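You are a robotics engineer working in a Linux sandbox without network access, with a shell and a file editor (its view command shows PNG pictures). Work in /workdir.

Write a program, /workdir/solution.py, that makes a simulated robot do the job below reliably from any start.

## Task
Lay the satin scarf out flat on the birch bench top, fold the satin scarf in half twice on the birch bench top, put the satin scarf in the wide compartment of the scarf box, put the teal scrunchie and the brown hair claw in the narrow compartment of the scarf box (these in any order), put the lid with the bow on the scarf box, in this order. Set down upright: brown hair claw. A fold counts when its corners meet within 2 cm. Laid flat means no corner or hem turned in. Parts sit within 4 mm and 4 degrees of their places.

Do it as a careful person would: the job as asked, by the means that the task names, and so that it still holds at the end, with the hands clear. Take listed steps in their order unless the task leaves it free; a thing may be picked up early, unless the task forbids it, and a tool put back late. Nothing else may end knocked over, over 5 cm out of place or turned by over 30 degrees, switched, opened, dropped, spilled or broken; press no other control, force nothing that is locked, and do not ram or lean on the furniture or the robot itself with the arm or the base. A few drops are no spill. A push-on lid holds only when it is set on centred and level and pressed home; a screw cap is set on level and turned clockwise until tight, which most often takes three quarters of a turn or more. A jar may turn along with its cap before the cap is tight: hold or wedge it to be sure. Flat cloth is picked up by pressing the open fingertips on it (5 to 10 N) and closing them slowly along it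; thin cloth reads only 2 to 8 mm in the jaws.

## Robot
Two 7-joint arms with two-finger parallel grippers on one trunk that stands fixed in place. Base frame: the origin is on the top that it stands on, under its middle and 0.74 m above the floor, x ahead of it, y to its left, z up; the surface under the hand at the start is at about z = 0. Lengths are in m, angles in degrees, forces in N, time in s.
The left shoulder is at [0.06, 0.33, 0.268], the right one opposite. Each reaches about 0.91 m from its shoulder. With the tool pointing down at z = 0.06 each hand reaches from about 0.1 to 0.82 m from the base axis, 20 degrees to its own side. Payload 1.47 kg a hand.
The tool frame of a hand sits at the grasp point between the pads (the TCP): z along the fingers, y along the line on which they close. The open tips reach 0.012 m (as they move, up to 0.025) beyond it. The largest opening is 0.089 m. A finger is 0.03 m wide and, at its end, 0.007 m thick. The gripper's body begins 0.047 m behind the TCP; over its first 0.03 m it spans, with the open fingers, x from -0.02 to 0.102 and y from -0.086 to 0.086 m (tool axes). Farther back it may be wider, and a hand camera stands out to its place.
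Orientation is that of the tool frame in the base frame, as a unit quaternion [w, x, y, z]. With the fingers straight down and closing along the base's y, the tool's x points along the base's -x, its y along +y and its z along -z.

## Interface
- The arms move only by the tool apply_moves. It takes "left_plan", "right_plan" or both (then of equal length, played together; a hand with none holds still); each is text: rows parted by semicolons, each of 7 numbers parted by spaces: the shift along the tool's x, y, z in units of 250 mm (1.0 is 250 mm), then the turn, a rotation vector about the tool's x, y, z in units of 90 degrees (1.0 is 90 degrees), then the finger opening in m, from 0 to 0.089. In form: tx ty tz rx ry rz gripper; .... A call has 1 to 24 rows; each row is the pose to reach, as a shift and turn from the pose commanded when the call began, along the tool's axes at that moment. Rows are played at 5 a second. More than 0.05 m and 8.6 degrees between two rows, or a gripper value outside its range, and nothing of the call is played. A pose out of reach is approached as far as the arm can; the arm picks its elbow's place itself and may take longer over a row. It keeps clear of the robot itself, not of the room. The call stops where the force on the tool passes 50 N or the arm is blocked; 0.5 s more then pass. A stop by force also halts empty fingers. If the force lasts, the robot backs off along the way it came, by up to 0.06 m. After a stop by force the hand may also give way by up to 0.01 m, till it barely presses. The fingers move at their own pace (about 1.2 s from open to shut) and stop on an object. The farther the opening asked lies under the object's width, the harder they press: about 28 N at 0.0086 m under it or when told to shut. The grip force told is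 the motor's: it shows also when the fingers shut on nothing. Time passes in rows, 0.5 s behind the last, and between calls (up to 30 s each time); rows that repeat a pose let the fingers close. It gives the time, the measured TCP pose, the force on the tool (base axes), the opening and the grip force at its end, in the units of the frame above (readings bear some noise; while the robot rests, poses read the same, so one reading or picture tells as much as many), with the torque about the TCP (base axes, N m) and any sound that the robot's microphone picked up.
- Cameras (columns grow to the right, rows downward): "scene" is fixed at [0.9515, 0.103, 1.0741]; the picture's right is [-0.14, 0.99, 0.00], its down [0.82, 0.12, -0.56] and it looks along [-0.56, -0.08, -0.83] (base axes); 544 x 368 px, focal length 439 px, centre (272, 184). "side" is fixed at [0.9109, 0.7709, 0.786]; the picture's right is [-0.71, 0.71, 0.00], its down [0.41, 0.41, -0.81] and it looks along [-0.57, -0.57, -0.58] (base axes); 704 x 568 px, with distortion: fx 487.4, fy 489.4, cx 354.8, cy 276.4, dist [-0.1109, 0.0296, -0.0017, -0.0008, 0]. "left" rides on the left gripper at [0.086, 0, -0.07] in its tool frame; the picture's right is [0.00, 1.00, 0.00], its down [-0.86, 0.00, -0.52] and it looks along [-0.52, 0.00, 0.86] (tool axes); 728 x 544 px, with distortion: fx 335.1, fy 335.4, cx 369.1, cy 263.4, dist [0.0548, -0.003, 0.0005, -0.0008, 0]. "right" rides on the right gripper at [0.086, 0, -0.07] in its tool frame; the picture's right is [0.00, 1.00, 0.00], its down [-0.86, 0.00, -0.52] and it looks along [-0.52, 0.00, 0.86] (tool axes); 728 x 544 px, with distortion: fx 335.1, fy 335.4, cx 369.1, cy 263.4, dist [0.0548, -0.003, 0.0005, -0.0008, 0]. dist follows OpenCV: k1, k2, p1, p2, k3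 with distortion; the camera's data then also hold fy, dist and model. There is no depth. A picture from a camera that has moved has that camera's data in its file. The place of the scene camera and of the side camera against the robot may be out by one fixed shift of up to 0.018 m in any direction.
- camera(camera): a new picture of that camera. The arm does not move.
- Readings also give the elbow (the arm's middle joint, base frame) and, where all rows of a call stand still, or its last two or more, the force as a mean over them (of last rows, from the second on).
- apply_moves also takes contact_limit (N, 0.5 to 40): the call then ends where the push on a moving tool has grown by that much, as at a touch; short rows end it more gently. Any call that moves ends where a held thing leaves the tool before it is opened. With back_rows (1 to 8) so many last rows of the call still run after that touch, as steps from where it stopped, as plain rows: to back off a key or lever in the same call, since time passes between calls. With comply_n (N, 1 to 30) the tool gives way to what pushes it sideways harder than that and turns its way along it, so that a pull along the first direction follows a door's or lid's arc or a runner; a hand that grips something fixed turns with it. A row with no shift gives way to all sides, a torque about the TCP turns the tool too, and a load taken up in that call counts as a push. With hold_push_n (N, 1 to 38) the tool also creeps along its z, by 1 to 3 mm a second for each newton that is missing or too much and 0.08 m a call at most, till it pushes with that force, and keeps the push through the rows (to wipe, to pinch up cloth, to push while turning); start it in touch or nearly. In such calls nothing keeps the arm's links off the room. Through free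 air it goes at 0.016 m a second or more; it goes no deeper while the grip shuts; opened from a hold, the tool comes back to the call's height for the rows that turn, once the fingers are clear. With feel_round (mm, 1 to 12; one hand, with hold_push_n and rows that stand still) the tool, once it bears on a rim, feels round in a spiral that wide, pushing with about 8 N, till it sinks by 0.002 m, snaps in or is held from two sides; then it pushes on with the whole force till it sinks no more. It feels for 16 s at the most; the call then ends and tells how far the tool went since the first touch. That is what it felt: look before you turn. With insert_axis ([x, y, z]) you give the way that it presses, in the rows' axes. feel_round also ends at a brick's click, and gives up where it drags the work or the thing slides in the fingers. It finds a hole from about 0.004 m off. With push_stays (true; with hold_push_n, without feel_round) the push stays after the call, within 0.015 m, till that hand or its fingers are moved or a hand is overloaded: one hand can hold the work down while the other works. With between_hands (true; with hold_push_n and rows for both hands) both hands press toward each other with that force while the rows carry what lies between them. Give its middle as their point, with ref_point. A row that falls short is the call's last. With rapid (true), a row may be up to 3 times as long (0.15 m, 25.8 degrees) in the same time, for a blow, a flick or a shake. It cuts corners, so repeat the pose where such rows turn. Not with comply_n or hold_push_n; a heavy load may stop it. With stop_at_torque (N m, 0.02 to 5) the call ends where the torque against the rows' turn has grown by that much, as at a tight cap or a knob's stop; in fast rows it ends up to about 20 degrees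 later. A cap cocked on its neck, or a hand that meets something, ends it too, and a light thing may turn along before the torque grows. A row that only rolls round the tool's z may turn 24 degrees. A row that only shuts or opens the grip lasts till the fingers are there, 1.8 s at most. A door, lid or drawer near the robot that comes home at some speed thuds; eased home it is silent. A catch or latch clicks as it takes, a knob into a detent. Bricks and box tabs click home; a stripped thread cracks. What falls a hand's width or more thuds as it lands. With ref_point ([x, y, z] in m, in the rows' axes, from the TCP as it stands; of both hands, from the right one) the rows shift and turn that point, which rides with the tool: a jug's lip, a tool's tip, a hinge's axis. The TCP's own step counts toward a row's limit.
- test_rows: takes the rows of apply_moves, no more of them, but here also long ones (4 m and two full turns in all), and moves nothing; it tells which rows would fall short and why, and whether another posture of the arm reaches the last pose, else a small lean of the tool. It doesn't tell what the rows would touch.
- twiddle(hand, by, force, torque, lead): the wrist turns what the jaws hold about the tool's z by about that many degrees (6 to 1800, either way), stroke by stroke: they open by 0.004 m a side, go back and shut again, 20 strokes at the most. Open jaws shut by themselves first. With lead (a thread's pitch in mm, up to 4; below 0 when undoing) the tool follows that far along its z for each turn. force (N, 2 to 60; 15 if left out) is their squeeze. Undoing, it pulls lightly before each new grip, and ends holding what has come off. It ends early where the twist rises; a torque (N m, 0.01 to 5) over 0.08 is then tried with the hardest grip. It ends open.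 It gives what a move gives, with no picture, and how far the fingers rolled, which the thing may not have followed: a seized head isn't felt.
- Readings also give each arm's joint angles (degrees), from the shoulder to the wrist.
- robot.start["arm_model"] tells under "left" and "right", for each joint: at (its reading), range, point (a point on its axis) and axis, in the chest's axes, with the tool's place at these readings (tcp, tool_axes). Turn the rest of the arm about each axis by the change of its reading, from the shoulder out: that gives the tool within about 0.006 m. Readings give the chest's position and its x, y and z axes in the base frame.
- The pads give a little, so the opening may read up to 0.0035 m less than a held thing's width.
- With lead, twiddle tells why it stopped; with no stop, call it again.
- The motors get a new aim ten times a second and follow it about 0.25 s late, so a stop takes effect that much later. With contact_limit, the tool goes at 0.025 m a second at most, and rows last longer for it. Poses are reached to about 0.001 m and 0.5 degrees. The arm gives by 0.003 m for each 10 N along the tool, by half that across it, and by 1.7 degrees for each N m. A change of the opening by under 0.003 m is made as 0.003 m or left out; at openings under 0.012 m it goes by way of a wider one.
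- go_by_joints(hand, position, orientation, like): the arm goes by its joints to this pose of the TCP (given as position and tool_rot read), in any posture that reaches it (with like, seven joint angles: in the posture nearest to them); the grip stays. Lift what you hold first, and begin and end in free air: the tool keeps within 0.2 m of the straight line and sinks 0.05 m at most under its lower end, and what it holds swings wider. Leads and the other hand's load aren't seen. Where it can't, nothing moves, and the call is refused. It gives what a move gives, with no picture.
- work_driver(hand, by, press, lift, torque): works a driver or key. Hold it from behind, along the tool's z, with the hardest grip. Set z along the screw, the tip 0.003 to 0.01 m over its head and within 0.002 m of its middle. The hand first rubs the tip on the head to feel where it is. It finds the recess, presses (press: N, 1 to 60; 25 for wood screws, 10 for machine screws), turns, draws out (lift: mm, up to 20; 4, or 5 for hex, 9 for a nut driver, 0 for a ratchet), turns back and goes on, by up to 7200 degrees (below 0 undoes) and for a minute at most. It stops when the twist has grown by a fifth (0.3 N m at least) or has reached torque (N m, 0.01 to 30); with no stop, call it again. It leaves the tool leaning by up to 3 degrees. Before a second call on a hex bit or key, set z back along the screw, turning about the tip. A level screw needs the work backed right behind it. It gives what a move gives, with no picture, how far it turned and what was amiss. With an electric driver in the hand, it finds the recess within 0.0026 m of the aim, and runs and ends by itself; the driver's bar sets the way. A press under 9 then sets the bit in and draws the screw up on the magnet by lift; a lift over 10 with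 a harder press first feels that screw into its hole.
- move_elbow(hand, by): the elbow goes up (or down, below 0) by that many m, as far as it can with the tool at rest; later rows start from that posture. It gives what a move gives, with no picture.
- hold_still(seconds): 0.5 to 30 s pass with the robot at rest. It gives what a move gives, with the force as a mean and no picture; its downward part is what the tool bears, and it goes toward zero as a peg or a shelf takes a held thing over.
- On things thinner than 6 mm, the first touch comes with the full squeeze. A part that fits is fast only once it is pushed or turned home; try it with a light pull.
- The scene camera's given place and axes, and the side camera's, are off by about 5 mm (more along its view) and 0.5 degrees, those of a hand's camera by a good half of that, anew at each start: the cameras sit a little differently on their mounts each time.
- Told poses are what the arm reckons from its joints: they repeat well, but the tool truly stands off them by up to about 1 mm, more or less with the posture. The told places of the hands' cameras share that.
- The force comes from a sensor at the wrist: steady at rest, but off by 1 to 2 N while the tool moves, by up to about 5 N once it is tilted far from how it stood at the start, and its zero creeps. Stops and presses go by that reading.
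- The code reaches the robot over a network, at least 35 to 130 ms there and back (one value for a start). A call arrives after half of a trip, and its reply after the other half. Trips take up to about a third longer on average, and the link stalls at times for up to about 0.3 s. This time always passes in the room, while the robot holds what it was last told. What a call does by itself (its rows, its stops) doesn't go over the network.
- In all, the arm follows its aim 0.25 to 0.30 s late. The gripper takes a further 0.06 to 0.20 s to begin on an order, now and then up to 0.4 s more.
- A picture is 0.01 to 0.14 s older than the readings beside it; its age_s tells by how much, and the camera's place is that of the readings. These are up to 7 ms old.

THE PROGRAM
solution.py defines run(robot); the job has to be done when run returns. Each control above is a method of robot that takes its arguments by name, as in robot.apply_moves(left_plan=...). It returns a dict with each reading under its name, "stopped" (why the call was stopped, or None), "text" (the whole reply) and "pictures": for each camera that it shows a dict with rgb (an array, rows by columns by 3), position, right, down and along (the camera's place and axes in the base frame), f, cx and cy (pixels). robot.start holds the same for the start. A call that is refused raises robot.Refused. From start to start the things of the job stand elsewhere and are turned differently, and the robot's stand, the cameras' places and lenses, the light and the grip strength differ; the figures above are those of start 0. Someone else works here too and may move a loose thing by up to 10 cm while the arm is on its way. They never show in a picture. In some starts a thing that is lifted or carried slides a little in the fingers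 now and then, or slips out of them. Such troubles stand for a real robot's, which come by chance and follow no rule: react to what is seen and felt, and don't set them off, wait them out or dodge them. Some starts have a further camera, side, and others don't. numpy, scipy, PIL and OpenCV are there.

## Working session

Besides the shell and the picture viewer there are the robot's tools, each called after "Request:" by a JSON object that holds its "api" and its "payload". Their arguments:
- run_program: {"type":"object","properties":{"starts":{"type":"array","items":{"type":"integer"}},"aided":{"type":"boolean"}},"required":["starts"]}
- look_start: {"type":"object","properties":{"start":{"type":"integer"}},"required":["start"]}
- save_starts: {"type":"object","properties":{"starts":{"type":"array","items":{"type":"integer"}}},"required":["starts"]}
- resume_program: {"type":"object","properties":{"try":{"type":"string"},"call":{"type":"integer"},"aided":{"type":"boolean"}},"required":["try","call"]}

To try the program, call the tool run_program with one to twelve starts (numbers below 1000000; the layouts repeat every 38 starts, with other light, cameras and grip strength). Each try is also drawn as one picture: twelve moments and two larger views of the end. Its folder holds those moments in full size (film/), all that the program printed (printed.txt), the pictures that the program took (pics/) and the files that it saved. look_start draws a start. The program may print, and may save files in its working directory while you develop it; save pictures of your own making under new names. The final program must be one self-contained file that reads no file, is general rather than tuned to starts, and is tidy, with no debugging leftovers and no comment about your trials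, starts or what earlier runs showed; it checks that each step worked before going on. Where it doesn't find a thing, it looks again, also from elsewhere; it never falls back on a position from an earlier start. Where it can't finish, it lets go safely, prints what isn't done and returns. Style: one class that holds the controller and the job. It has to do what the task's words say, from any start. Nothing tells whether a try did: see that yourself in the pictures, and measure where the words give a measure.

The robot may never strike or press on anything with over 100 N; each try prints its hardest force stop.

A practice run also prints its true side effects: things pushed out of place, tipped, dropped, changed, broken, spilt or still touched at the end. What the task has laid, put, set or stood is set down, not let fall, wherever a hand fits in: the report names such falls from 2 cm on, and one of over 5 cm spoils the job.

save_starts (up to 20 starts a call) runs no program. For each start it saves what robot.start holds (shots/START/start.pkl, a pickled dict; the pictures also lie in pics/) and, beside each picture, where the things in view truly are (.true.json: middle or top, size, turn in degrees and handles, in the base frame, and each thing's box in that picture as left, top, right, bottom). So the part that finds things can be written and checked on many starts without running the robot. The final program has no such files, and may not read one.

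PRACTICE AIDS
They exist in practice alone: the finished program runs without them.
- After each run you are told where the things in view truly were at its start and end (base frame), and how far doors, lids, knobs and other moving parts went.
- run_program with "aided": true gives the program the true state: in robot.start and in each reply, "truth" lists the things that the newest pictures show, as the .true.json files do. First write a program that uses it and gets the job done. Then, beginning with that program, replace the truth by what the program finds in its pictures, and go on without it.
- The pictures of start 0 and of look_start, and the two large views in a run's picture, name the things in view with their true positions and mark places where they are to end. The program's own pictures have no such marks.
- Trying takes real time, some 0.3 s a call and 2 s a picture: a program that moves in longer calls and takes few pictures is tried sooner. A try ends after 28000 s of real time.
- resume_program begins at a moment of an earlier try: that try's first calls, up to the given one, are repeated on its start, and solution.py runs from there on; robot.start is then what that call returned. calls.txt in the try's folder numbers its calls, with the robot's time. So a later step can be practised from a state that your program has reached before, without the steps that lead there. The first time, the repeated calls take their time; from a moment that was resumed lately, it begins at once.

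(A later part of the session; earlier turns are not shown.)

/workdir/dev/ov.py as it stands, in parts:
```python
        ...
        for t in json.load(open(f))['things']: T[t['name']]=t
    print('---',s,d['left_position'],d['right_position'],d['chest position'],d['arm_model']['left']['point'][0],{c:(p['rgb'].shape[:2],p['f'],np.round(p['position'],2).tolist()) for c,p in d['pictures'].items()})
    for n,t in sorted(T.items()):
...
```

View /workdir/dev/ov0.png

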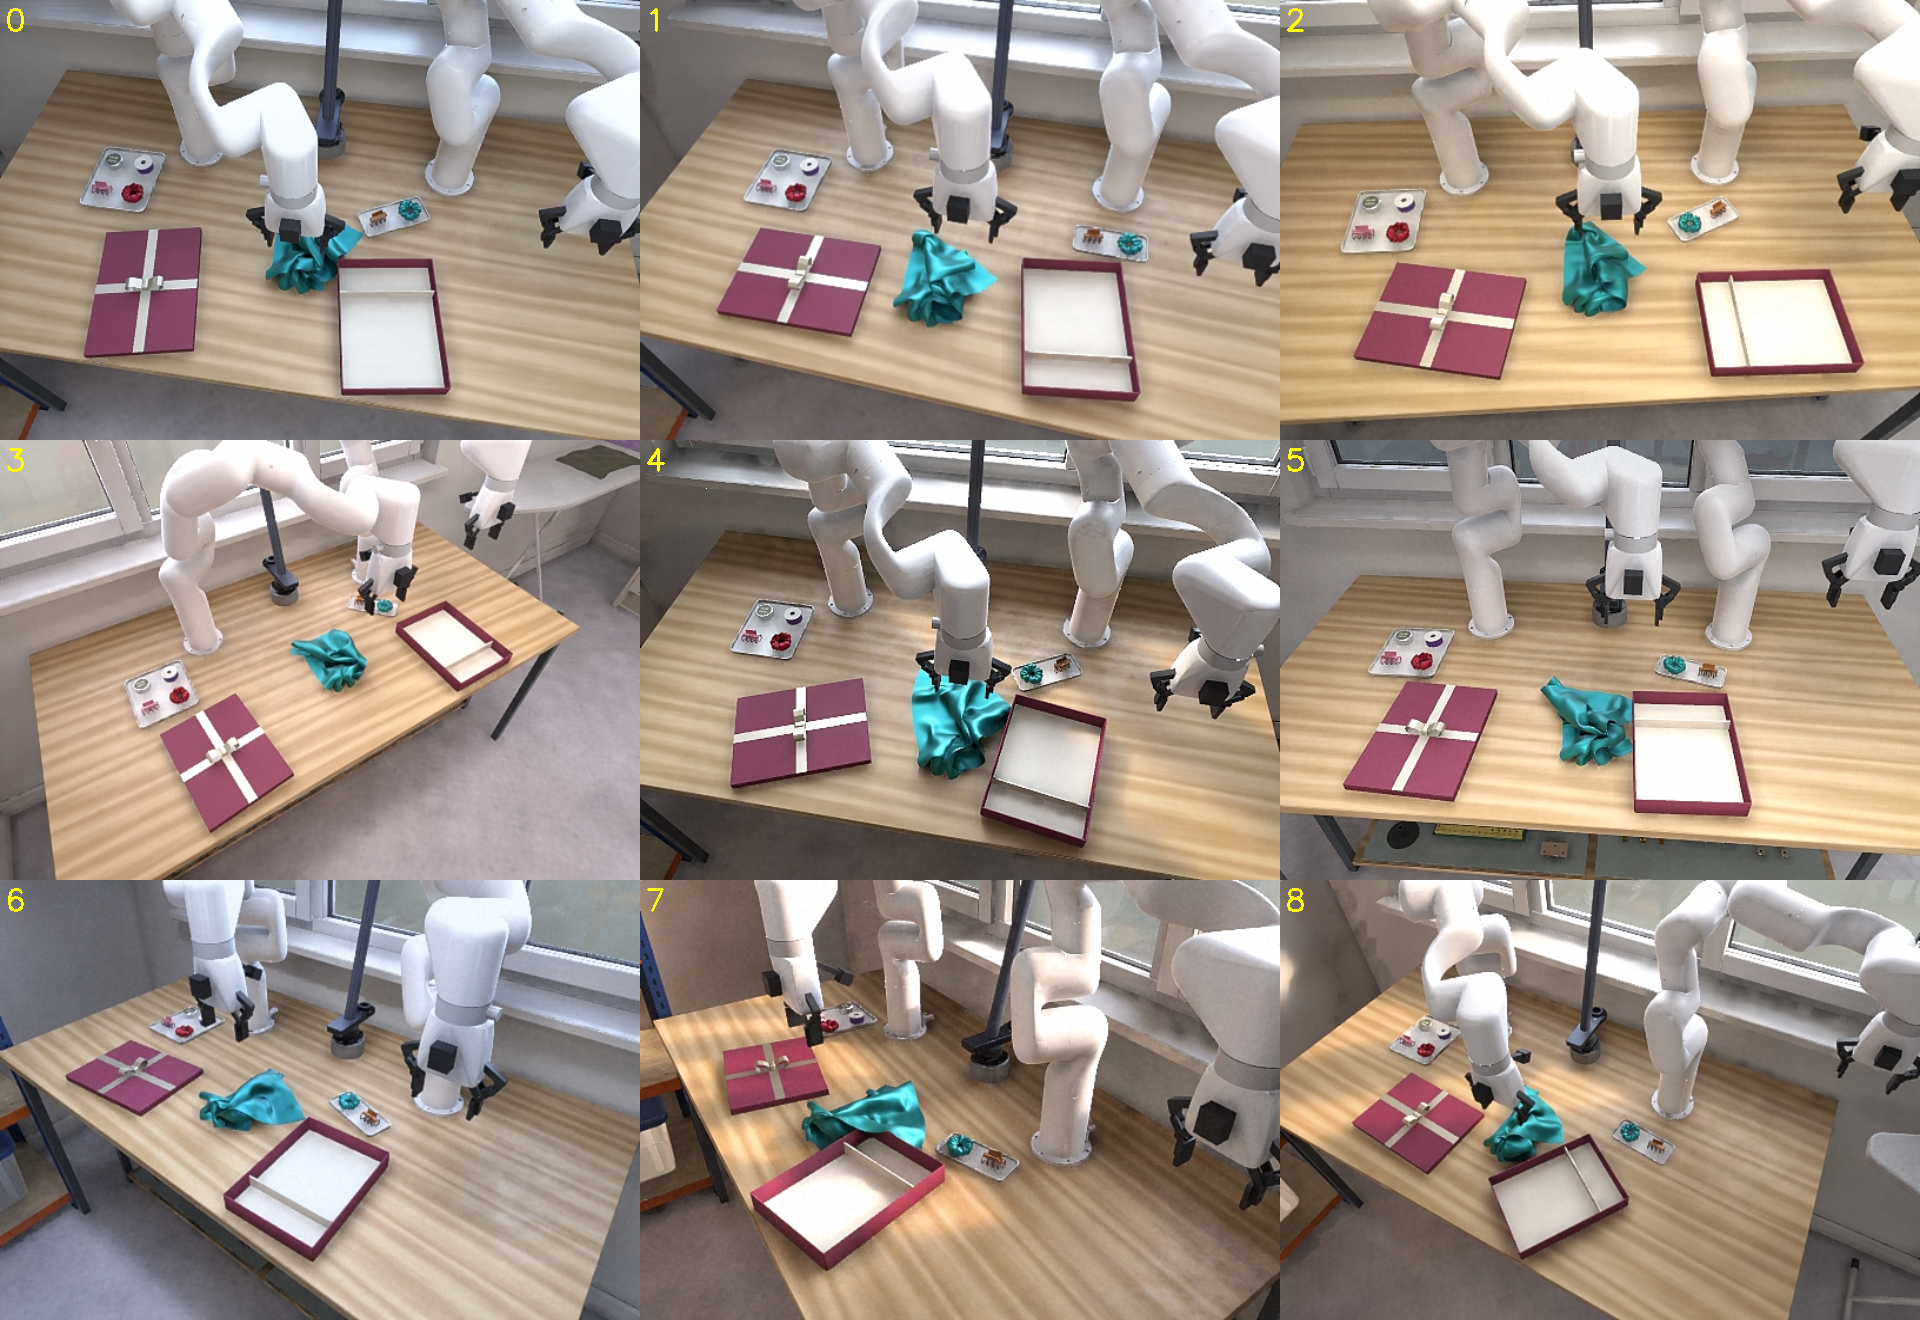

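View /workdir/dev/ov1.png

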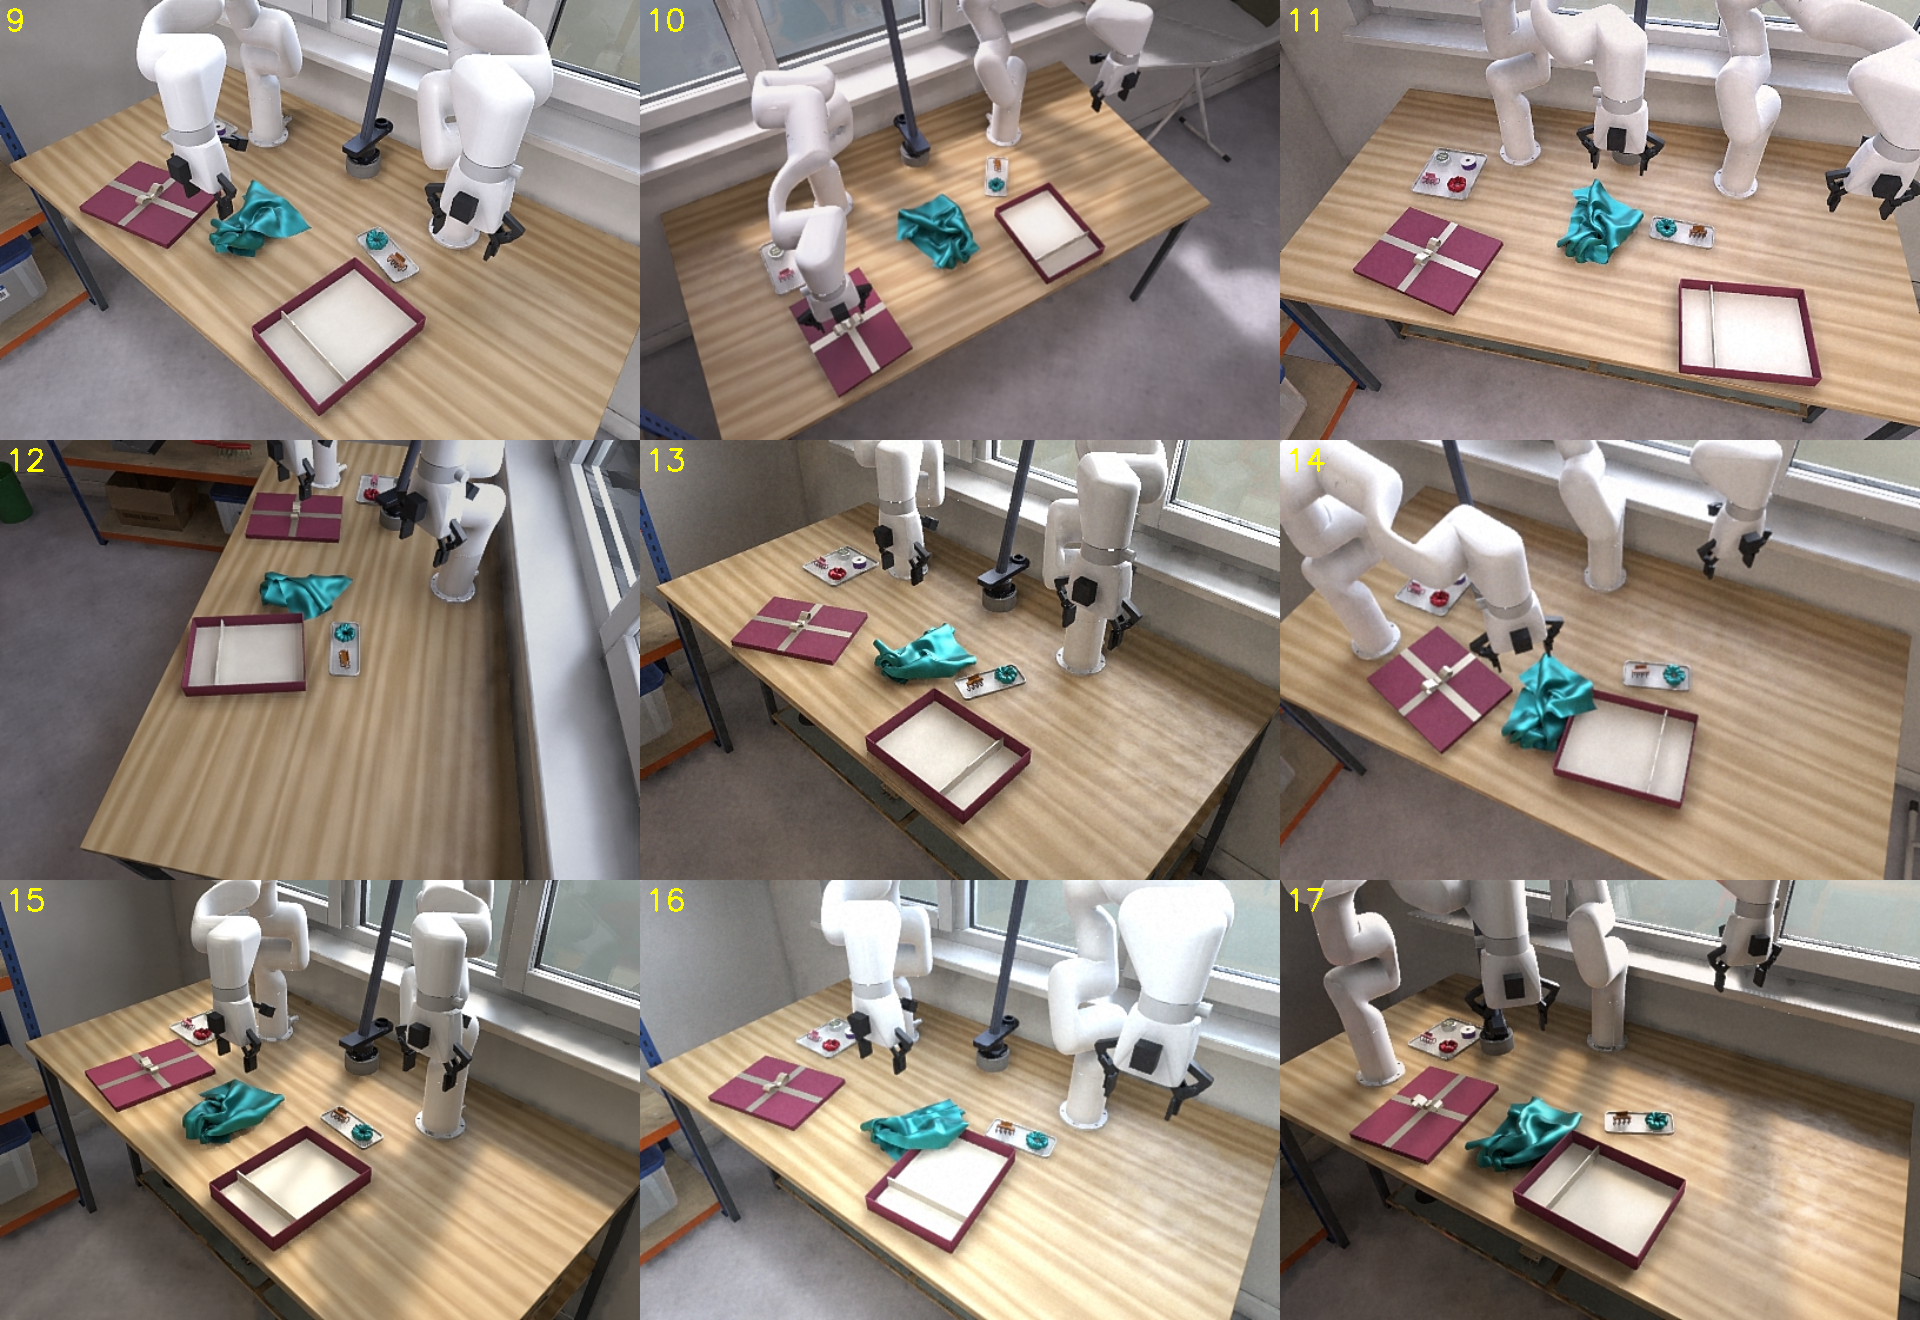

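Request:
{"api": "save_starts", "payload": {"starts": [20,21,22,23,24,25,26,27,28,29,30,31,32,33,34,35,36,37,38,39]}}

```text
shots/20: start.pkl, pics/000_scene.true.json, pics/000_right.true.json, pics/000_left.true.json, pics/000_side.true.json
shots/21: start.pkl, pics/000_scene.true.json, pics/000_right.true.json, pics/000_left.true.json, pics/000_side.true.json
shots/22: start.pkl, pics/000_scene.true.json, pics/000_right.true.json, pics/000_left.true.json, pics/000_side.true.json
shots/23: start.pkl, pics/000_scene.true.json, pics/000_right.true.json, pics/000_left.true.json, pics/000_side.true.json
shots/24: start.pkl, pics/000_scene.true.json, pics/000_right.true.json, pics/000_left.true.json, pics/000_side.true.json
shots/25: start.pkl, pics/000_scene.true.json, pics/000_right.true.json, pics/000_left.true.json, pics/000_side.true.json
shots/26: start.pkl, pics/000_scene.true.json, pics/000_right.true.json, pics/000_left.true.json, pics/000_side.true.json
shots/27: start.pkl, pics/000_scene.true.json, pics/000_right.true.json, pics/000_left.true.json, pics/000_side.true.json
shots/28: start.pkl, pics/000_scene.true.json, pics/000_right.true.json, pics/000_left.true.json, pics/000_side.true.json
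shots/29: start.pkl, pics/000_scene.true.json, pics/000_right.true.json, pics/000_left.true.json, pics/000_side.true.json
shots/30: start.pkl, pics/000_scene.true.json, pics/000_right.true.json, pics/000_left.true.json, pics/000_side.true.json
shots/31: start.pkl, pics/000_scene.true.json, pics/000_right.true.json, pics/000_left.true.json, pics/000_side.true.json
shots/32: start.pkl, pics/000_scene.true.json, pics/000_right.true.json, pics/000_left.true.json, pics/000_side.true.json
shots/33: start.pkl, pics/000_scene.true.json, pics/000_right.true.json, pics/000_left.true.json, pics/000_side.true.json
shots/34: start.pkl, pics/000_scene.true.json, pics/000_right.true.json, pics/000_left.true.json, pics/000_side.true.json
shots/35: start.pkl, pics/000_scene.true.json, pics/000_right.true.json, pics/000_left.true.json, pics/000_side.true.json
shots/36: start.pkl, pics/000_scene.true.json, pics/000_right.true.json, pics/000_left.true.json, pics/000_side.true.json
shots/37: start.pkl, pics/000_scene.true.json, pics/000_right.true.json, pics/000_left.true.json, pics/000_side.true.json
shots/38: start.pkl, pics/000_scene.true.json, pics/000_right.true.json, pics/000_left.true.json, pics/000_side.true.json
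shots/39: start.pkl, pics/000_scene.true.json, pics/000_right.true.json, pics/000_left.true.json, pics/000_side.true.json
```

```bash
cd /workdir; cat > dev/common.py <<'E'
import pickle,numpy as np,json,sys,cv2,glob
def load(s):
    d=pickle.load(open(f'/workdir/shots/{s}/start.pkl','rb'))
    T={}
    for f in glob.glob(f'/workdir/shots/{s}/pics/*.true.json'):
        for t in json.load(open(f))['things']: T[t['name']]=t
    return d,T
def grid(ims,n):
    ims=list(ims)
    h=max(i.shape[0] for i in ims);w=max(i.shape[1] for i in ims)
    ims=[np.pad(i,((0,h-i.shape[0]),(0,w-i.shape[1]),(0,0))) for i in ims]
    while len(ims)%n: ims.append(ims[0]*0)
    return np.vstack([np.hstack(ims[i:i+n]) for i in range(0,len(ims),n)])
E
cat > dev/map.py <<'E'
from common import *
ims=[]
for s in range(40):
    d,T=load(s)
    im=np.zeros((250,330,3),np.uint8)
    def px(p): p=np.atleast_2d(p); return np.int32(np.c_[165-p[:,1]*180,200-p[:,0]*180])
    for n,t in T.items():
        if 'size' in t:
            c=np.array(t.get('centre',t.get('top')))[:2];a=np.radians(t['yaw']);R=np.array([[np.cos(a),-np.sin(a)],[np.sin(a),np.cos(a)]])
            P=c+(np.array([[1,1],[1,-1],[-1,-1],[-1,1]])*np.array(t['size'][:2])/2)@R.T
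            cv2.polylines(im,[px(P)],True,(255,0,255) if 'lid' in n else (255,255,255),1)
        elif n=='satin scarf':
            cv2.polylines(im,[px(np.array(t['own_corners']))],True,(255,255,0),1)
    for p in ([.06,.33],[.06,-.33],[0,0]): cv2.circle(im,tuple(px(p)[0].tolist()),12,(0,255,255),1)
    for h in('left','right'): cv2.drawMarker(im,tuple(px(d[h+'_position'])[0].tolist()),(0,0,255),0,8)
    cv2.putText(im,str(s),(5,20),0,.7,(0,255,0),2);ims.append(im)
    if s>=20: print(s,list(d['pictures']),d['left_position'],d['right_position'],d['left_tool_rot'],d['right_tool_rot'],np.round(d['pictures']['scene']['position'],2),T.get('birch bench top'),T['satin scarf']['own_corners'],T['satin scarf']['lies_open'],[n for n in T if n not in('birch bench top','satin scarf','brown hair claw','teal scrunchie','small dish') and 'scarf box' not in n])
cv2.imwrite('map.png',grid(ims,6))
E
cd dev; python3 map.py
```

```text
20 ['scene', 'right', 'left', 'side'] [0.3973, 0.4233, 0.3379] [0.3872, 0.0558, 0.3251] [0.0, -0.001, 1.0, 0.0] [-0.002, 0.001, 1.0, 0.0] [0.82 1.16 1.  ] {'name': 'birch bench top', 'top': [0.238, -0.03, 0.0], 'size': [1.59, 0.835], 'yaw': 90.0} [[0.389, -0.111, 0.0], [0.461, -0.008, 0.001], [0.324, 0.036, 0.003], [0.246, -0.152, 0.0]] 0.24 []
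21 ['scene', 'right', 'left', 'side'] [0.3909, 0.5082, 0.2902] [0.4567, 0.0745, 0.2783] [0.001, 0.0, 1.0, 0.0] [0.0, 0.0, 1.0, 0.0] [1.08 0.78 1.3 ] {'name': 'birch bench top', 'top': [0.288, 0.164, 0.0], 'size': [1.59, 0.835], 'yaw': 45.0} [[0.423, -0.044, 0.0], [0.549, 0.004, 0.0], [0.408, 0.153, 0.0], [0.317, 0.027, 0.003]] 0.31 ['right window handle']
22 ['scene', 'right', 'left', 'side'] [0.3544, 0.5192, 0.3502] [0.3855, 0.0668, 0.3207] [0.0, 0.0, 1.0, 0.0] [0.0, 0.0, 1.0, 0.0] [ 1.34 -0.02  0.75] {'name': 'birch bench top', 'top': [0.288, 0.164, 0.0], 'size': [1.59, 0.835], 'yaw': 45.0} [[0.378, -0.005, 0.0], [0.47, 0.055, 0.001], [0.285, 0.159, 0.0], [0.161, 0.038, 0.0]] 0.38 []
23 ['scene', 'right', 'left', 'side'] [0.3417, 0.4931, 0.3482] [0.3904, 0.0347, 0.3354] [0.0, 0.0, 1.0, 0.0] [0.0, 0.0, 1.0, 0.0] [1.12 0.38 0.93] {'name': 'birch bench top', 'top': [0.217, 0.235, 0.0], 'size': [1.59, 0.835], 'yaw': 45.0} [[0.265, 0.068, 0.0], [0.365, 0.175, 0.005], [0.248, 0.258, 0.0], [0.164, 0.132, 0.0]] 0.31 []
24 ['scene', 'right', 'left', 'side'] [0.4028, 0.4988, 0.2687] [0.5012, 0.0059, 0.2872] [0.0, 0.0, 1.0, 0.0] [0.001, -0.001, 1.0, 0.0] [1.1  0.79 1.28] {'name': 'birch bench top', 'top': [0.217, 0.235, 0.0], 'size': [1.59, 0.835], 'yaw': 45.0} [[0.277, 0.03, 0.0], [0.371, 0.112, 0.0], [0.22, 0.18, 0.0], [0.085, 0.043, 0.0]] 0.36 []
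25 ['scene', 'right', 'left', 'side'] [0.3728, 0.4826, 0.2493] [0.3856, 0.0671, 0.3414] [0.0, 0.0, 1.0, 0.001] [0.0, -0.001, 1.0, 0.0] [0.96 0.58 0.87] {'name': 'birch bench top', 'top': [0.238, -0.03, 0.0], 'size': [1.59, 0.835], 'yaw': 90.0} [[0.433, -0.054, 0.0], [0.41, 0.088, 0.0], [0.275, 0.057, 0.0], [0.306, -0.096, 0.001]] 0.31 []
26 ['scene', 'right', 'left', 'side'] [0.3515, 0.5361, 0.3447] [0.56, -0.4576, 0.2665] [0.0, 0.002, 1.0, 0.0] [0.0, -0.001, 1.0, 0.0] [1.2  0.41 1.05] {'name': 'birch bench top', 'top': [0.288, 0.164, 0.0], 'size': [1.59, 0.835], 'yaw': 45.0} [[0.415, 0.035, 0.0], [0.522, 0.048, 0.0], [0.525, 0.218, 0.004], [0.255, 0.118, 0.0]] 0.35 ['right window handle']
27 ['scene', 'right', 'left', 'side'] [0.3677, 0.4661, 0.3246] [0.3889, 0.0449, 0.3226] [0.0, 0.0, 1.0, 0.0] [0.0, -0.001, 1.0, 0.0] [1.09 0.01 1.  ] {'name': 'birch bench top', 'top': [0.238, -0.03, 0.0], 'size': [1.59, 0.835], 'yaw': 90.0} [[0.437, -0.137, 0.0], [0.477, -0.033, 0.0], [0.238, -0.069, 0.0], [0.257, -0.214, 0.0]] 0.4 []
28 ['scene', 'right', 'left', 'side'] [0.3418, 0.4104, 0.3431] [0.4482, -0.4288, 0.2804] [0.0, 0.0, 1.0, 0.0] [0.0, -0.001, 1.0, 0.0] [ 0.92 -0.71  0.78] {'name': 'birch bench top', 'top': [0.238, -0.03, 0.0], 'size': [1.59, 0.835], 'yaw': 90.0} [[0.419, -0.065, 0.0], [0.495, 0.056, 0.001], [0.32, 0.15, 0.003], [0.21, -0.007, 0.0]] 0.31 ['red scrunchie', 'pink hair claw', 'order tray', 'ribbon reel', 'hair pin tin']
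29 ['scene', 'right', 'left', 'side'] [0.4305, 0.458, 0.3149] [0.462, 0.0197, 0.276] [0.0, 0.0, 1.0, 0.0] [-0.001, -0.001, 1.0, 0.0] [1.53 0.94 1.25] {'name': 'birch bench top', 'top': [0.238, -0.03, 0.0], 'size': [1.59, 0.835], 'yaw': 90.0} [[0.401, -0.118, 0.0], [0.455, 0.004, 0.0], [0.247, 0.035, 0.0], [0.304, -0.18, 0.0]] 0.34 []
30 ['scene', 'right', 'left', 'side'] [0.4173, 0.5086, 0.3508] [0.4625, 0.0153, 0.3291] [0.0, 0.0, 1.0, 0.0] [0.0, 0.0, 1.0, 0.0] [ 1.09 -0.23  0.85] {'name': 'birch bench top', 'top': [0.238, -0.03, 0.0], 'size': [1.59, 0.835], 'yaw': 90.0} [[0.482, -0.09, 0.0], [0.453, 0.021, 0.002], [0.322, -0.027, 0.0], [0.408, -0.215, 0.0]] 0.32 []
31 ['scene', 'right', 'left', 'side'] [0.0685, 0.7306, 0.3511] [0.4627, 0.004, 0.2812] [0.0, 0.0, 1.0, 0.0] [0.0, 0.0, 1.0, 0.0] [1.22 0.34 0.8 ] {'name': 'birch bench top', 'top': [0.238, -0.03, 0.0], 'size': [1.59, 0.835], 'yaw': 90.0} [[0.372, -0.105, 0.0], [0.407, 0.028, 0.003], [0.204, 0.066, 0.006], [0.202, -0.202, 0.0]] 0.38 []
32 ['scene', 'right', 'left', 'side'] [0.4147, 0.4887, 0.2864] [0.3889, 0.0469, 0.3117] [0.0, -0.001, 1.0, 0.0] [0.0, -0.001, 1.0, 0.0] [ 0.82 -0.38  1.14] {'name': 'birch bench top', 'top': [0.238, -0.03, 0.0], 'size': [1.59, 0.835], 'yaw': 90.0} [[0.437, -0.054, 0.0], [0.471, 0.065, 0.0], [0.323, 0.058, 0.0], [0.255, -0.093, 0.0]] 0.3 []
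33 ['scene', 'right', 'left', 'side'] [0.1862, 0.7103, 0.3513] [0.3864, 0.0658, 0.3411] [0.0, 0.0, 1.0, 0.0] [0.0, 0.001, 1.0, 0.0] [1.01 0.05 1.08] {'name': 'birch bench top', 'top': [0.238, -0.03, 0.0], 'size': [1.59, 0.835], 'yaw': 90.0} [[0.447, -0.109, 0.004], [0.451, 0.038, 0.002], [0.287, 0.076, 0.005], [0.227, -0.144, 0.002]] 0.29 []
34 ['scene', 'right', 'left', 'side'] [0.4108, 0.4917, 0.2862] [0.4554, 0.0821, 0.2966] [0.0, 0.0, 1.0, -0.001] [0.0, 0.0, 1.0, 0.0] [ 1.21 -0.62  1.05] {'name': 'birch bench top', 'top': [0.288, 0.164, 0.0], 'size': [1.59, 0.835], 'yaw': 45.0} [[0.324, -0.03, 0.0], [0.447, 0.032, 0.0], [0.399, 0.156, 0.002], [0.225, 0.018, 0.0]] 0.26 []
35 ['scene', 'right', 'left', 'side'] [0.1857, 0.7104, 0.3382] [0.4608, 0.0401, 0.2416] [0.0, -0.001, 1.0, 0.0] [-0.001, 0.0, 1.0, 0.0] [1.09 0.23 0.97] {'name': 'birch bench top', 'top': [0.238, -0.03, 0.0], 'size': [1.59, 0.835], 'yaw': 90.0} [[0.445, -0.121, 0.0], [0.43, 0.035, 0.0], [0.278, 0.025, 0.0], [0.301, -0.148, 0.0]] 0.38 []
36 ['scene', 'right', 'left', 'side'] [0.4233, 0.481, 0.2979] [0.462, 0.0225, 0.2654] [0.0, 0.0, 1.0, 0.0] [-0.001, 0.0, 1.0, 0.0] [1.27 0.51 0.79] None [[0.367, 0.005, 0.0], [0.487, 0.094, 0.003], [0.461, 0.242, 0.004], [0.225, 0.118, 0.0]] 0.36 []
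37 ['scene', 'right', 'left', 'side'] [0.3481, 0.5382, 0.3498] [0.4907, 0.0183, 0.2871] [-0.001, 0.0, 1.0, 0.0] [0.0, 0.0, 1.0, 0.0] [0.82 1.08 1.09] {'name': 'birch bench top', 'top': [0.238, -0.03, 0.0], 'size': [1.59, 0.835], 'yaw': 90.0} [[0.398, -0.106, 0.0], [0.412, 0.026, 0.027], [0.339, 0.058, 0.003], [0.238, -0.123, 0.0]] 0.25 []
38 ['scene', 'right', 'left', 'side'] [0.4133, 0.464, 0.3476] [0.3861, 0.0641, 0.3087] [-0.001, 0.0, 1.0, 0.0] [0.001, 0.0, 1.0, 0.0] [1.23 0.82 1.02] {'name': 'birch bench top', 'top': [0.238, -0.03, 0.0], 'size': [1.59, 0.835], 'yaw': 90.0} [[0.383, -0.082, 0.0], [0.427, 0.051, 0.0], [0.265, 0.127, 0.003], [0.215, -0.097, 0.0]] 0.3 []
39 ['scene', 'right', 'left', 'side'] [0.3984, 0.5342, 0.3323] [0.3877, 0.0546, 0.3401] [0.0, 0.0, 1.0, 0.0] [0.0, 0.0, 1.0, 0.0] [1.06 0.04 0.93] {'name': 'birch bench top', 'top': [0.238, -0.03, 0.0], 'size': [1.59, 0.835], 'yaw': 90.0} [[0.454, -0.123, 0.0], [0.501, 0.006, 0.0], [0.373, 0.08, 0.003], [0.281, -0.113, 0.0]] 0.27 []
```

View /workdir/dev/map.png

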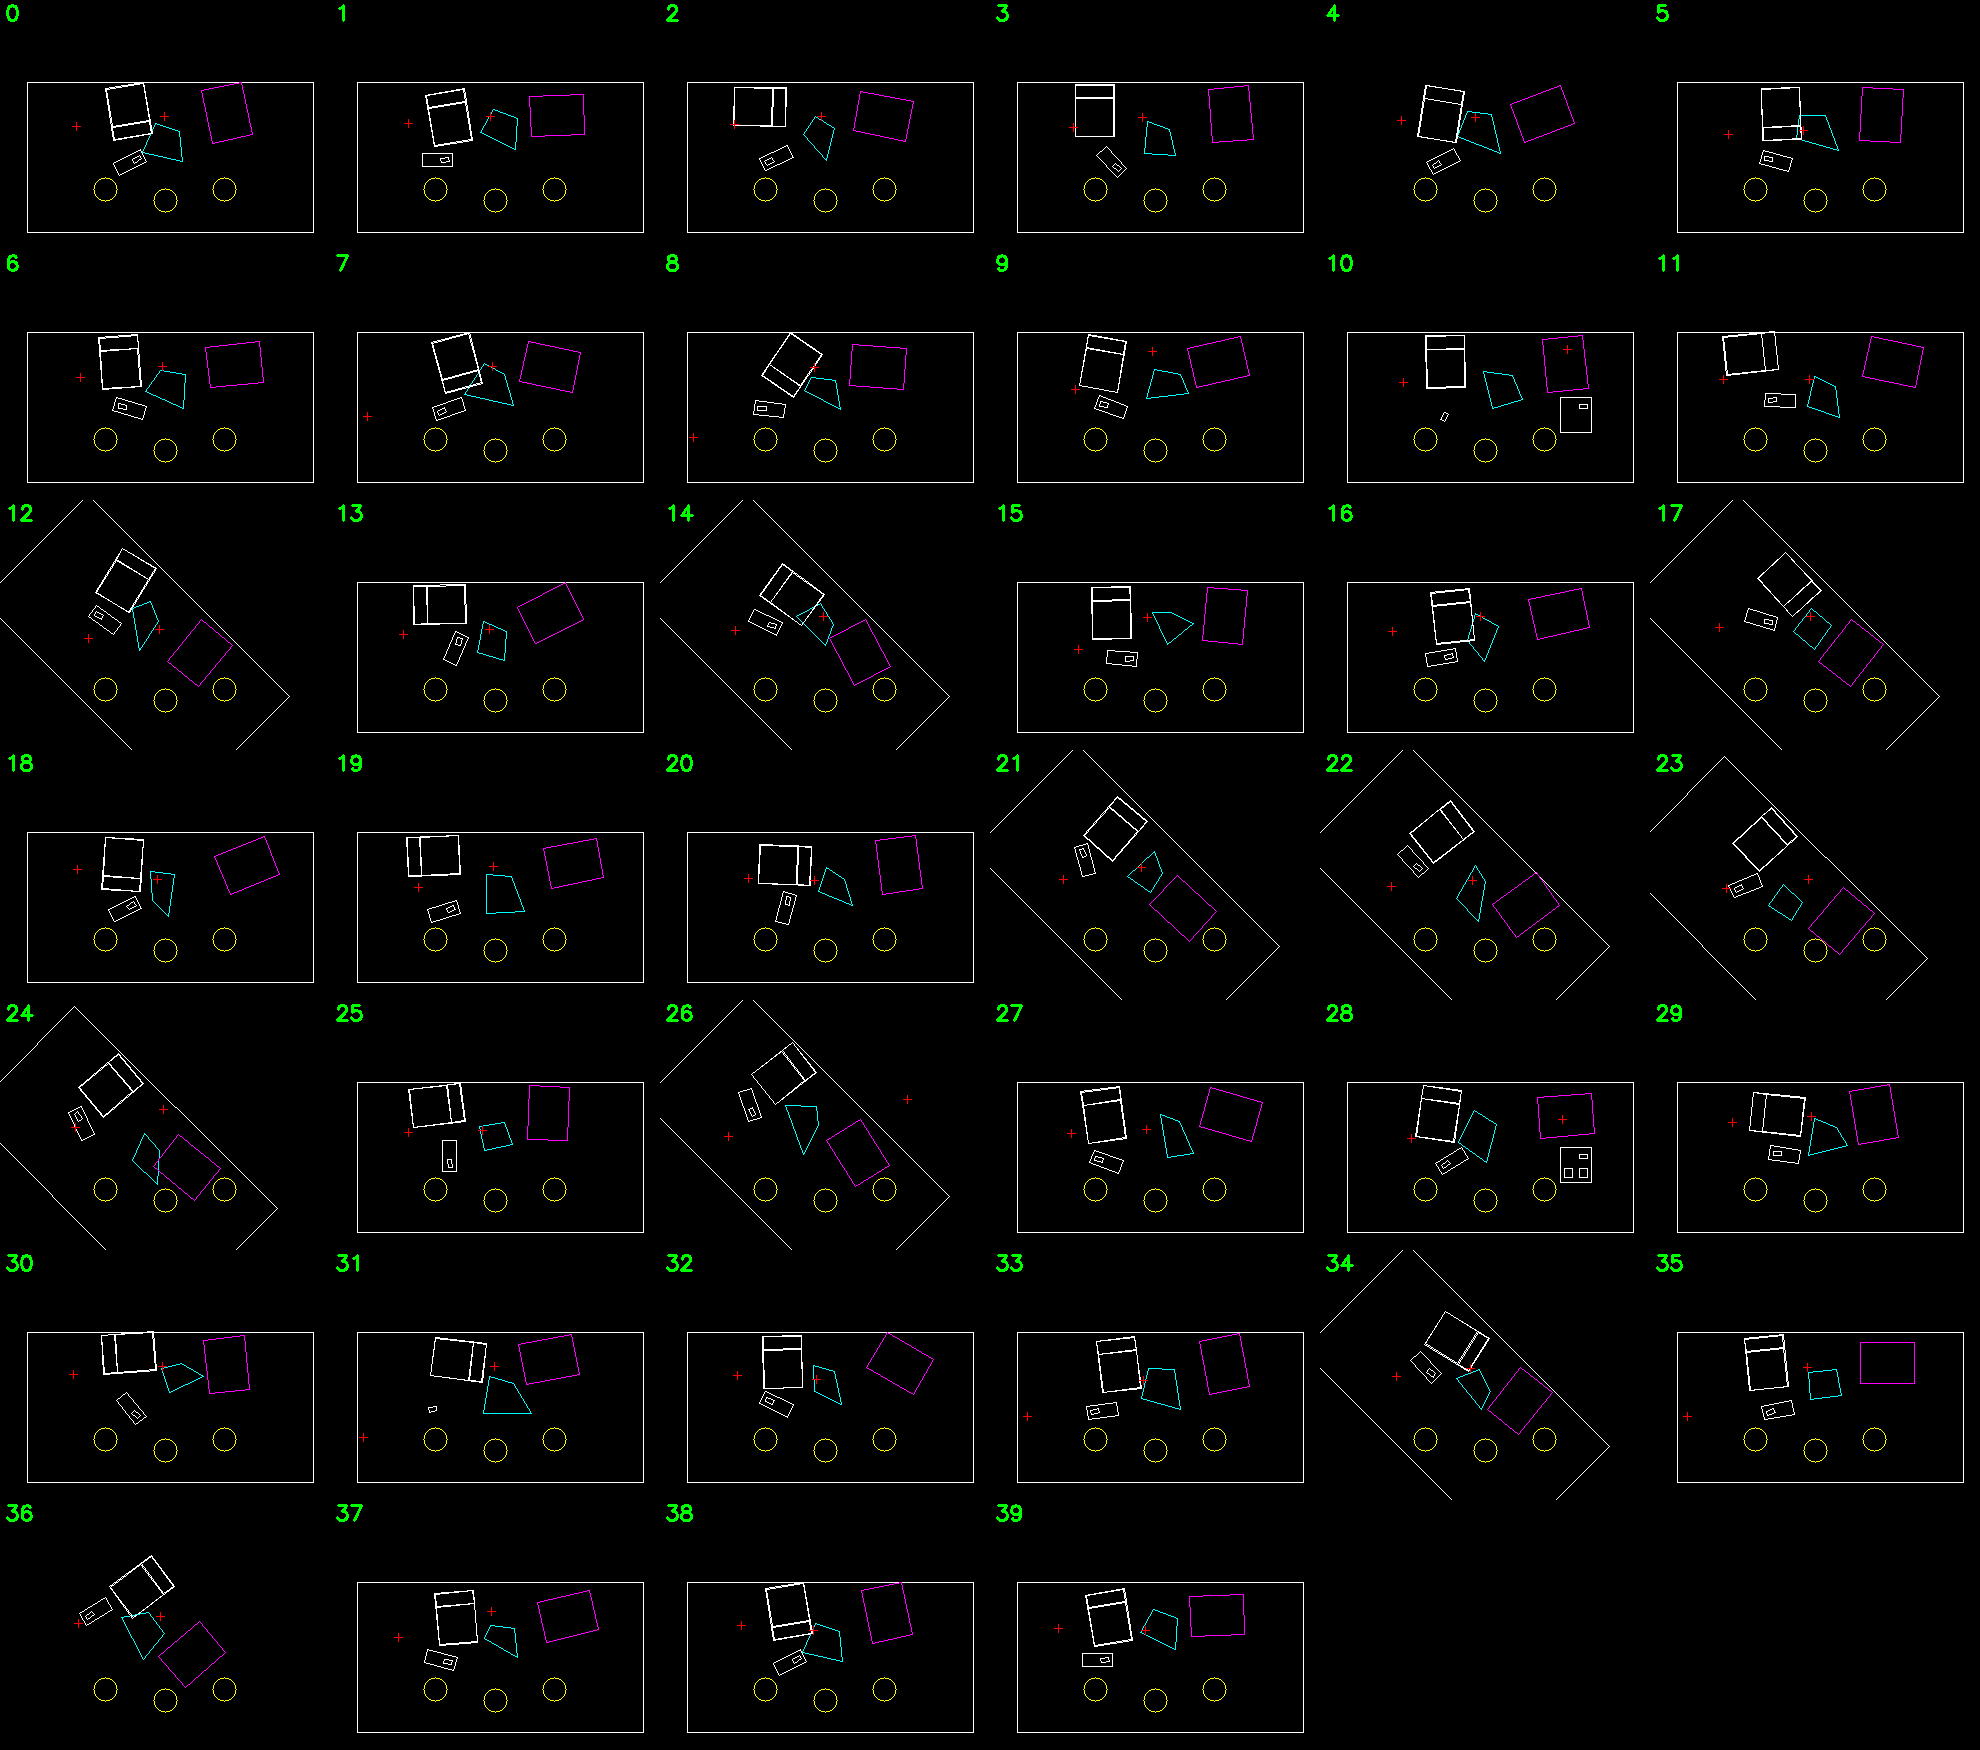

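```bash
cd /workdir; cat > dev/base0.py <<'E'
import time
import numpy as np
import cv2
from scipy.spatial.transform import Rotation as Rot

HANDS = ("left", "right")
OPEN = 0.088


class Job:
    def __init__(self, robot):
        self.robot = robot
        self.last = robot.start
        self.shoulder = {"left": np.array([.06,.33]), "right": np.array([.06,-.33])}
        self.aim = {}
        self.grip = {}
        for h in HANDS:
            self.resync(h)
            self.grip[h] = OPEN if self.last[h + "_finger_force"] < 3 else 0.0

    @staticmethod
    def frame(pose):
        return Rot.from_rotvec([pose[4], pose[5], 0], degrees=True) * Rot.from_euler("ZX", [pose[3], 180], degrees=True)

    def azimuth(self, hand, p):
        d = np.asarray(p[:2]) - self.shoulder[hand]
        return np.degrees(np.arctan2(d[1], d[0]))

    def measured(self, hand):
        w, x, y, z = self.last[hand + "_tool_rot"]
        rot = Rot.from_quat([x, y, z, w])
        p = np.array(self.last[hand + "_position"])
        along = rot.apply([0, 0, 1])
        axis = np.cross([0, 0, -1], along)
        lean = axis / max(np.linalg.norm(axis), 1e-9) * np.degrees(np.arctan2(np.linalg.norm(axis), -along[2]))
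        side = (Rot.from_rotvec(lean, degrees=True).inv() * rot).apply([1, 0, 0])
        yaw = np.degrees(np.arctan2(side[1], side[0]))
        near = self.azimuth(hand, p) + self.last[hand + "_joint angles"][6] * (1 if hand == "left" else -1)
        return np.r_[p, near + (yaw - near + 180) % 360 - 180, lean[:2]]

    def resync(self, hand):
        self.aim[hand] = self.measured(hand)

    def pose(self, hand, p, yaw, lean=(0, 0)):
        a = self.azimuth(hand, p)
        return np.r_[p, a + (yaw - a + 180) % 360 - 180, lean]

    def play(self, rows, grips=None, **opts):
        n = len(next(iter(rows.values())))
        for i in range(0, n, 24):
            plans = {}
            for h, poses in rows.items():
                back = self.frame(self.aim[h]).inv()
                text = []
                for k in range(i, min(n, i + 24)):
                    q = poses[k]
                    if grips and h in grips:
                        self.grip[h] = np.broadcast_to(grips[h], n)[k]
                    v = np.r_[back.apply(q[:3] - self.aim[h][:3]) / 0.25, (back * self.frame(q)).as_rotvec(degrees=True) / 90, self.grip[h]]
                    text.append(" ".join(f"{x:.5f}" for x in v))
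                plans[h + "_plan"] = "; ".join(text)
            self.last = self.robot.apply_moves(**plans, **opts)
            for h, poses in rows.items():
                self.aim[h] = np.array(poses[min(n, i + 24) - 1], float)
                if self.last["stopped"] or "hold_push_n" in opts:
                    self.resync(h)
            if self.last["stopped"]:
                print("STOP", self.last["stopped"])
                return False
        return True

    def move(self, goals, step=0.04, turn=8.0, grips=None, rest=0, **opts):
        goals = {h: np.atleast_2d(g) for h, g in goals.items()}
        at = {h: self.aim[h] for h in goals}
        rows = {h: [] for h in goals}
        for k in range(len(next(iter(goals.values())))):
            n = 1
            for h in goals:
                d = goals[h][k] - at[h]
                n = max(n, np.linalg.norm(d[:3]) / step, (abs(d[3]) + np.linalg.norm(d[4:])) / turn)
            n = int(np.ceil(n))
            for h in goals:
                rows[h] += list(np.linspace(at[h], goals[h][k], n + 1)[1:])
                at[h] = goals[h][k]
        for h in goals:
            rows[h] += [at[h]] * rest
        return self.play(rows, grips, **opts)

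    def shot(self, cam):
        self.last = self.robot.camera(camera=cam)
        return self.last["pictures"][cam]

    def truth(self, name, cam=None):
        if cam: self.shot(cam)
        for t in self.last.get("truth", []):
            if t["name"] == name:
                return t

    def show(self, tag, hands=HANDS):
        print(tag, "t=%.1f" % self.last["time_s"], *[f"| {h[0]} {np.round(self.measured(h),4).tolist()} F{self.last[h+'_wrist_force']} gap {self.last[h+'_finger_gap']} {self.last[h+'_finger_force']}" for h in hands])
E
cat > dev/e1.py <<'E'

def run(robot):
    j=Job(robot)
    print(type(robot.start['truth']), j.aim)
    T={t['name']:t for t in robot.start['truth']}
    C=np.array(T['satin scarf']['own_corners'])
    t=time.time()
    j.move({'right':j.pose('right',[.40,-.05,.25],-150),'left':j.pose('left',[.35,.45,.28],130)})
    print(time.time()-t,j.last['text'],list(j.last['pictures']),list(j.last))
    t=time.time();j.shot('right');print(time.time()-t,j.last['text'],list(j.last))
    j.move({'right':j.pose('right',[.30,-.08,.12],-150,)})
    j.shot('right')
    c=np.array(T['satin scarf']['centre'])
    P={}
    for h,k,yaw in(('left',2,90),('right',3,-90)):
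        d=c-C[k];d[2]=0;d/=np.linalg.norm(d)
        P[h]=C[k]+d*.03
        P[h][2]=.06
        P[h]=j.pose(h,P[h],np.degrees(np.arctan2(-d[1],-d[0])))
    j.move({'right':P['right']},grips={'right':.04})
    j.move({'left':[P['left']+[0,0,.15,0,0,0],P['left']]},grips={'left':.04})
    j.show('above')
    j.shot('left');j.shot('right')
    for h in HANDS:
        q=P[h].copy();q[2]=.03
        j.move({h:q})
        q[2]=0
        j.move({h:q},step=.004,contact_limit=3)
        j.show('touch',[h])
        j.play({h:[j.aim[h]]*12},{h:np.r_[.04,.04,.04,np.linspace(.035,0,7),0,0]},hold_push_n=7)
        print(j.last['text'])
        j.shot(h)
    j.move({h:j.aim[h]+[0,0,.08,0,0,0] for h in HANDS},step=.02)
    j.show('up');j.shot('left');j.shot('right');print(j.truth('satin scarf','scene'))
    for w in(.22,.26,.28,.30):
        j.move({'left':j.pose('left',[.35,w/2-.07,.42],90),'right':j.pose('right',[.35,-w/2-.07,.42],-90)},step=.03,rest=3)
        j.show('w%.2f'%w);print(j.truth('satin scarf','scene'))
    j.shot('left');j.shot('side')
    w=.28
    j.move({h:[j.pose(h,[x,s*w/2-.07,z],90*s) for x,z in((.52,.42),(.52,.34),(.19,.03))] for h,s in(('left',1),('right',-1))},step=.02)
    print(j.truth('satin scarf','scene'))
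    j.move({h:j.aim[h] for h in HANDS},grips={h:.04 for h in HANDS},rest=3)
    j.move({h:j.aim[h]+[0,0,.2,0,0,0] for h in HANDS})
    print(j.truth('satin scarf','scene'));j.shot('left');j.shot('side')
E
cat dev/base0.py dev/e1.py > solution.py
```

```text
(no output)
```

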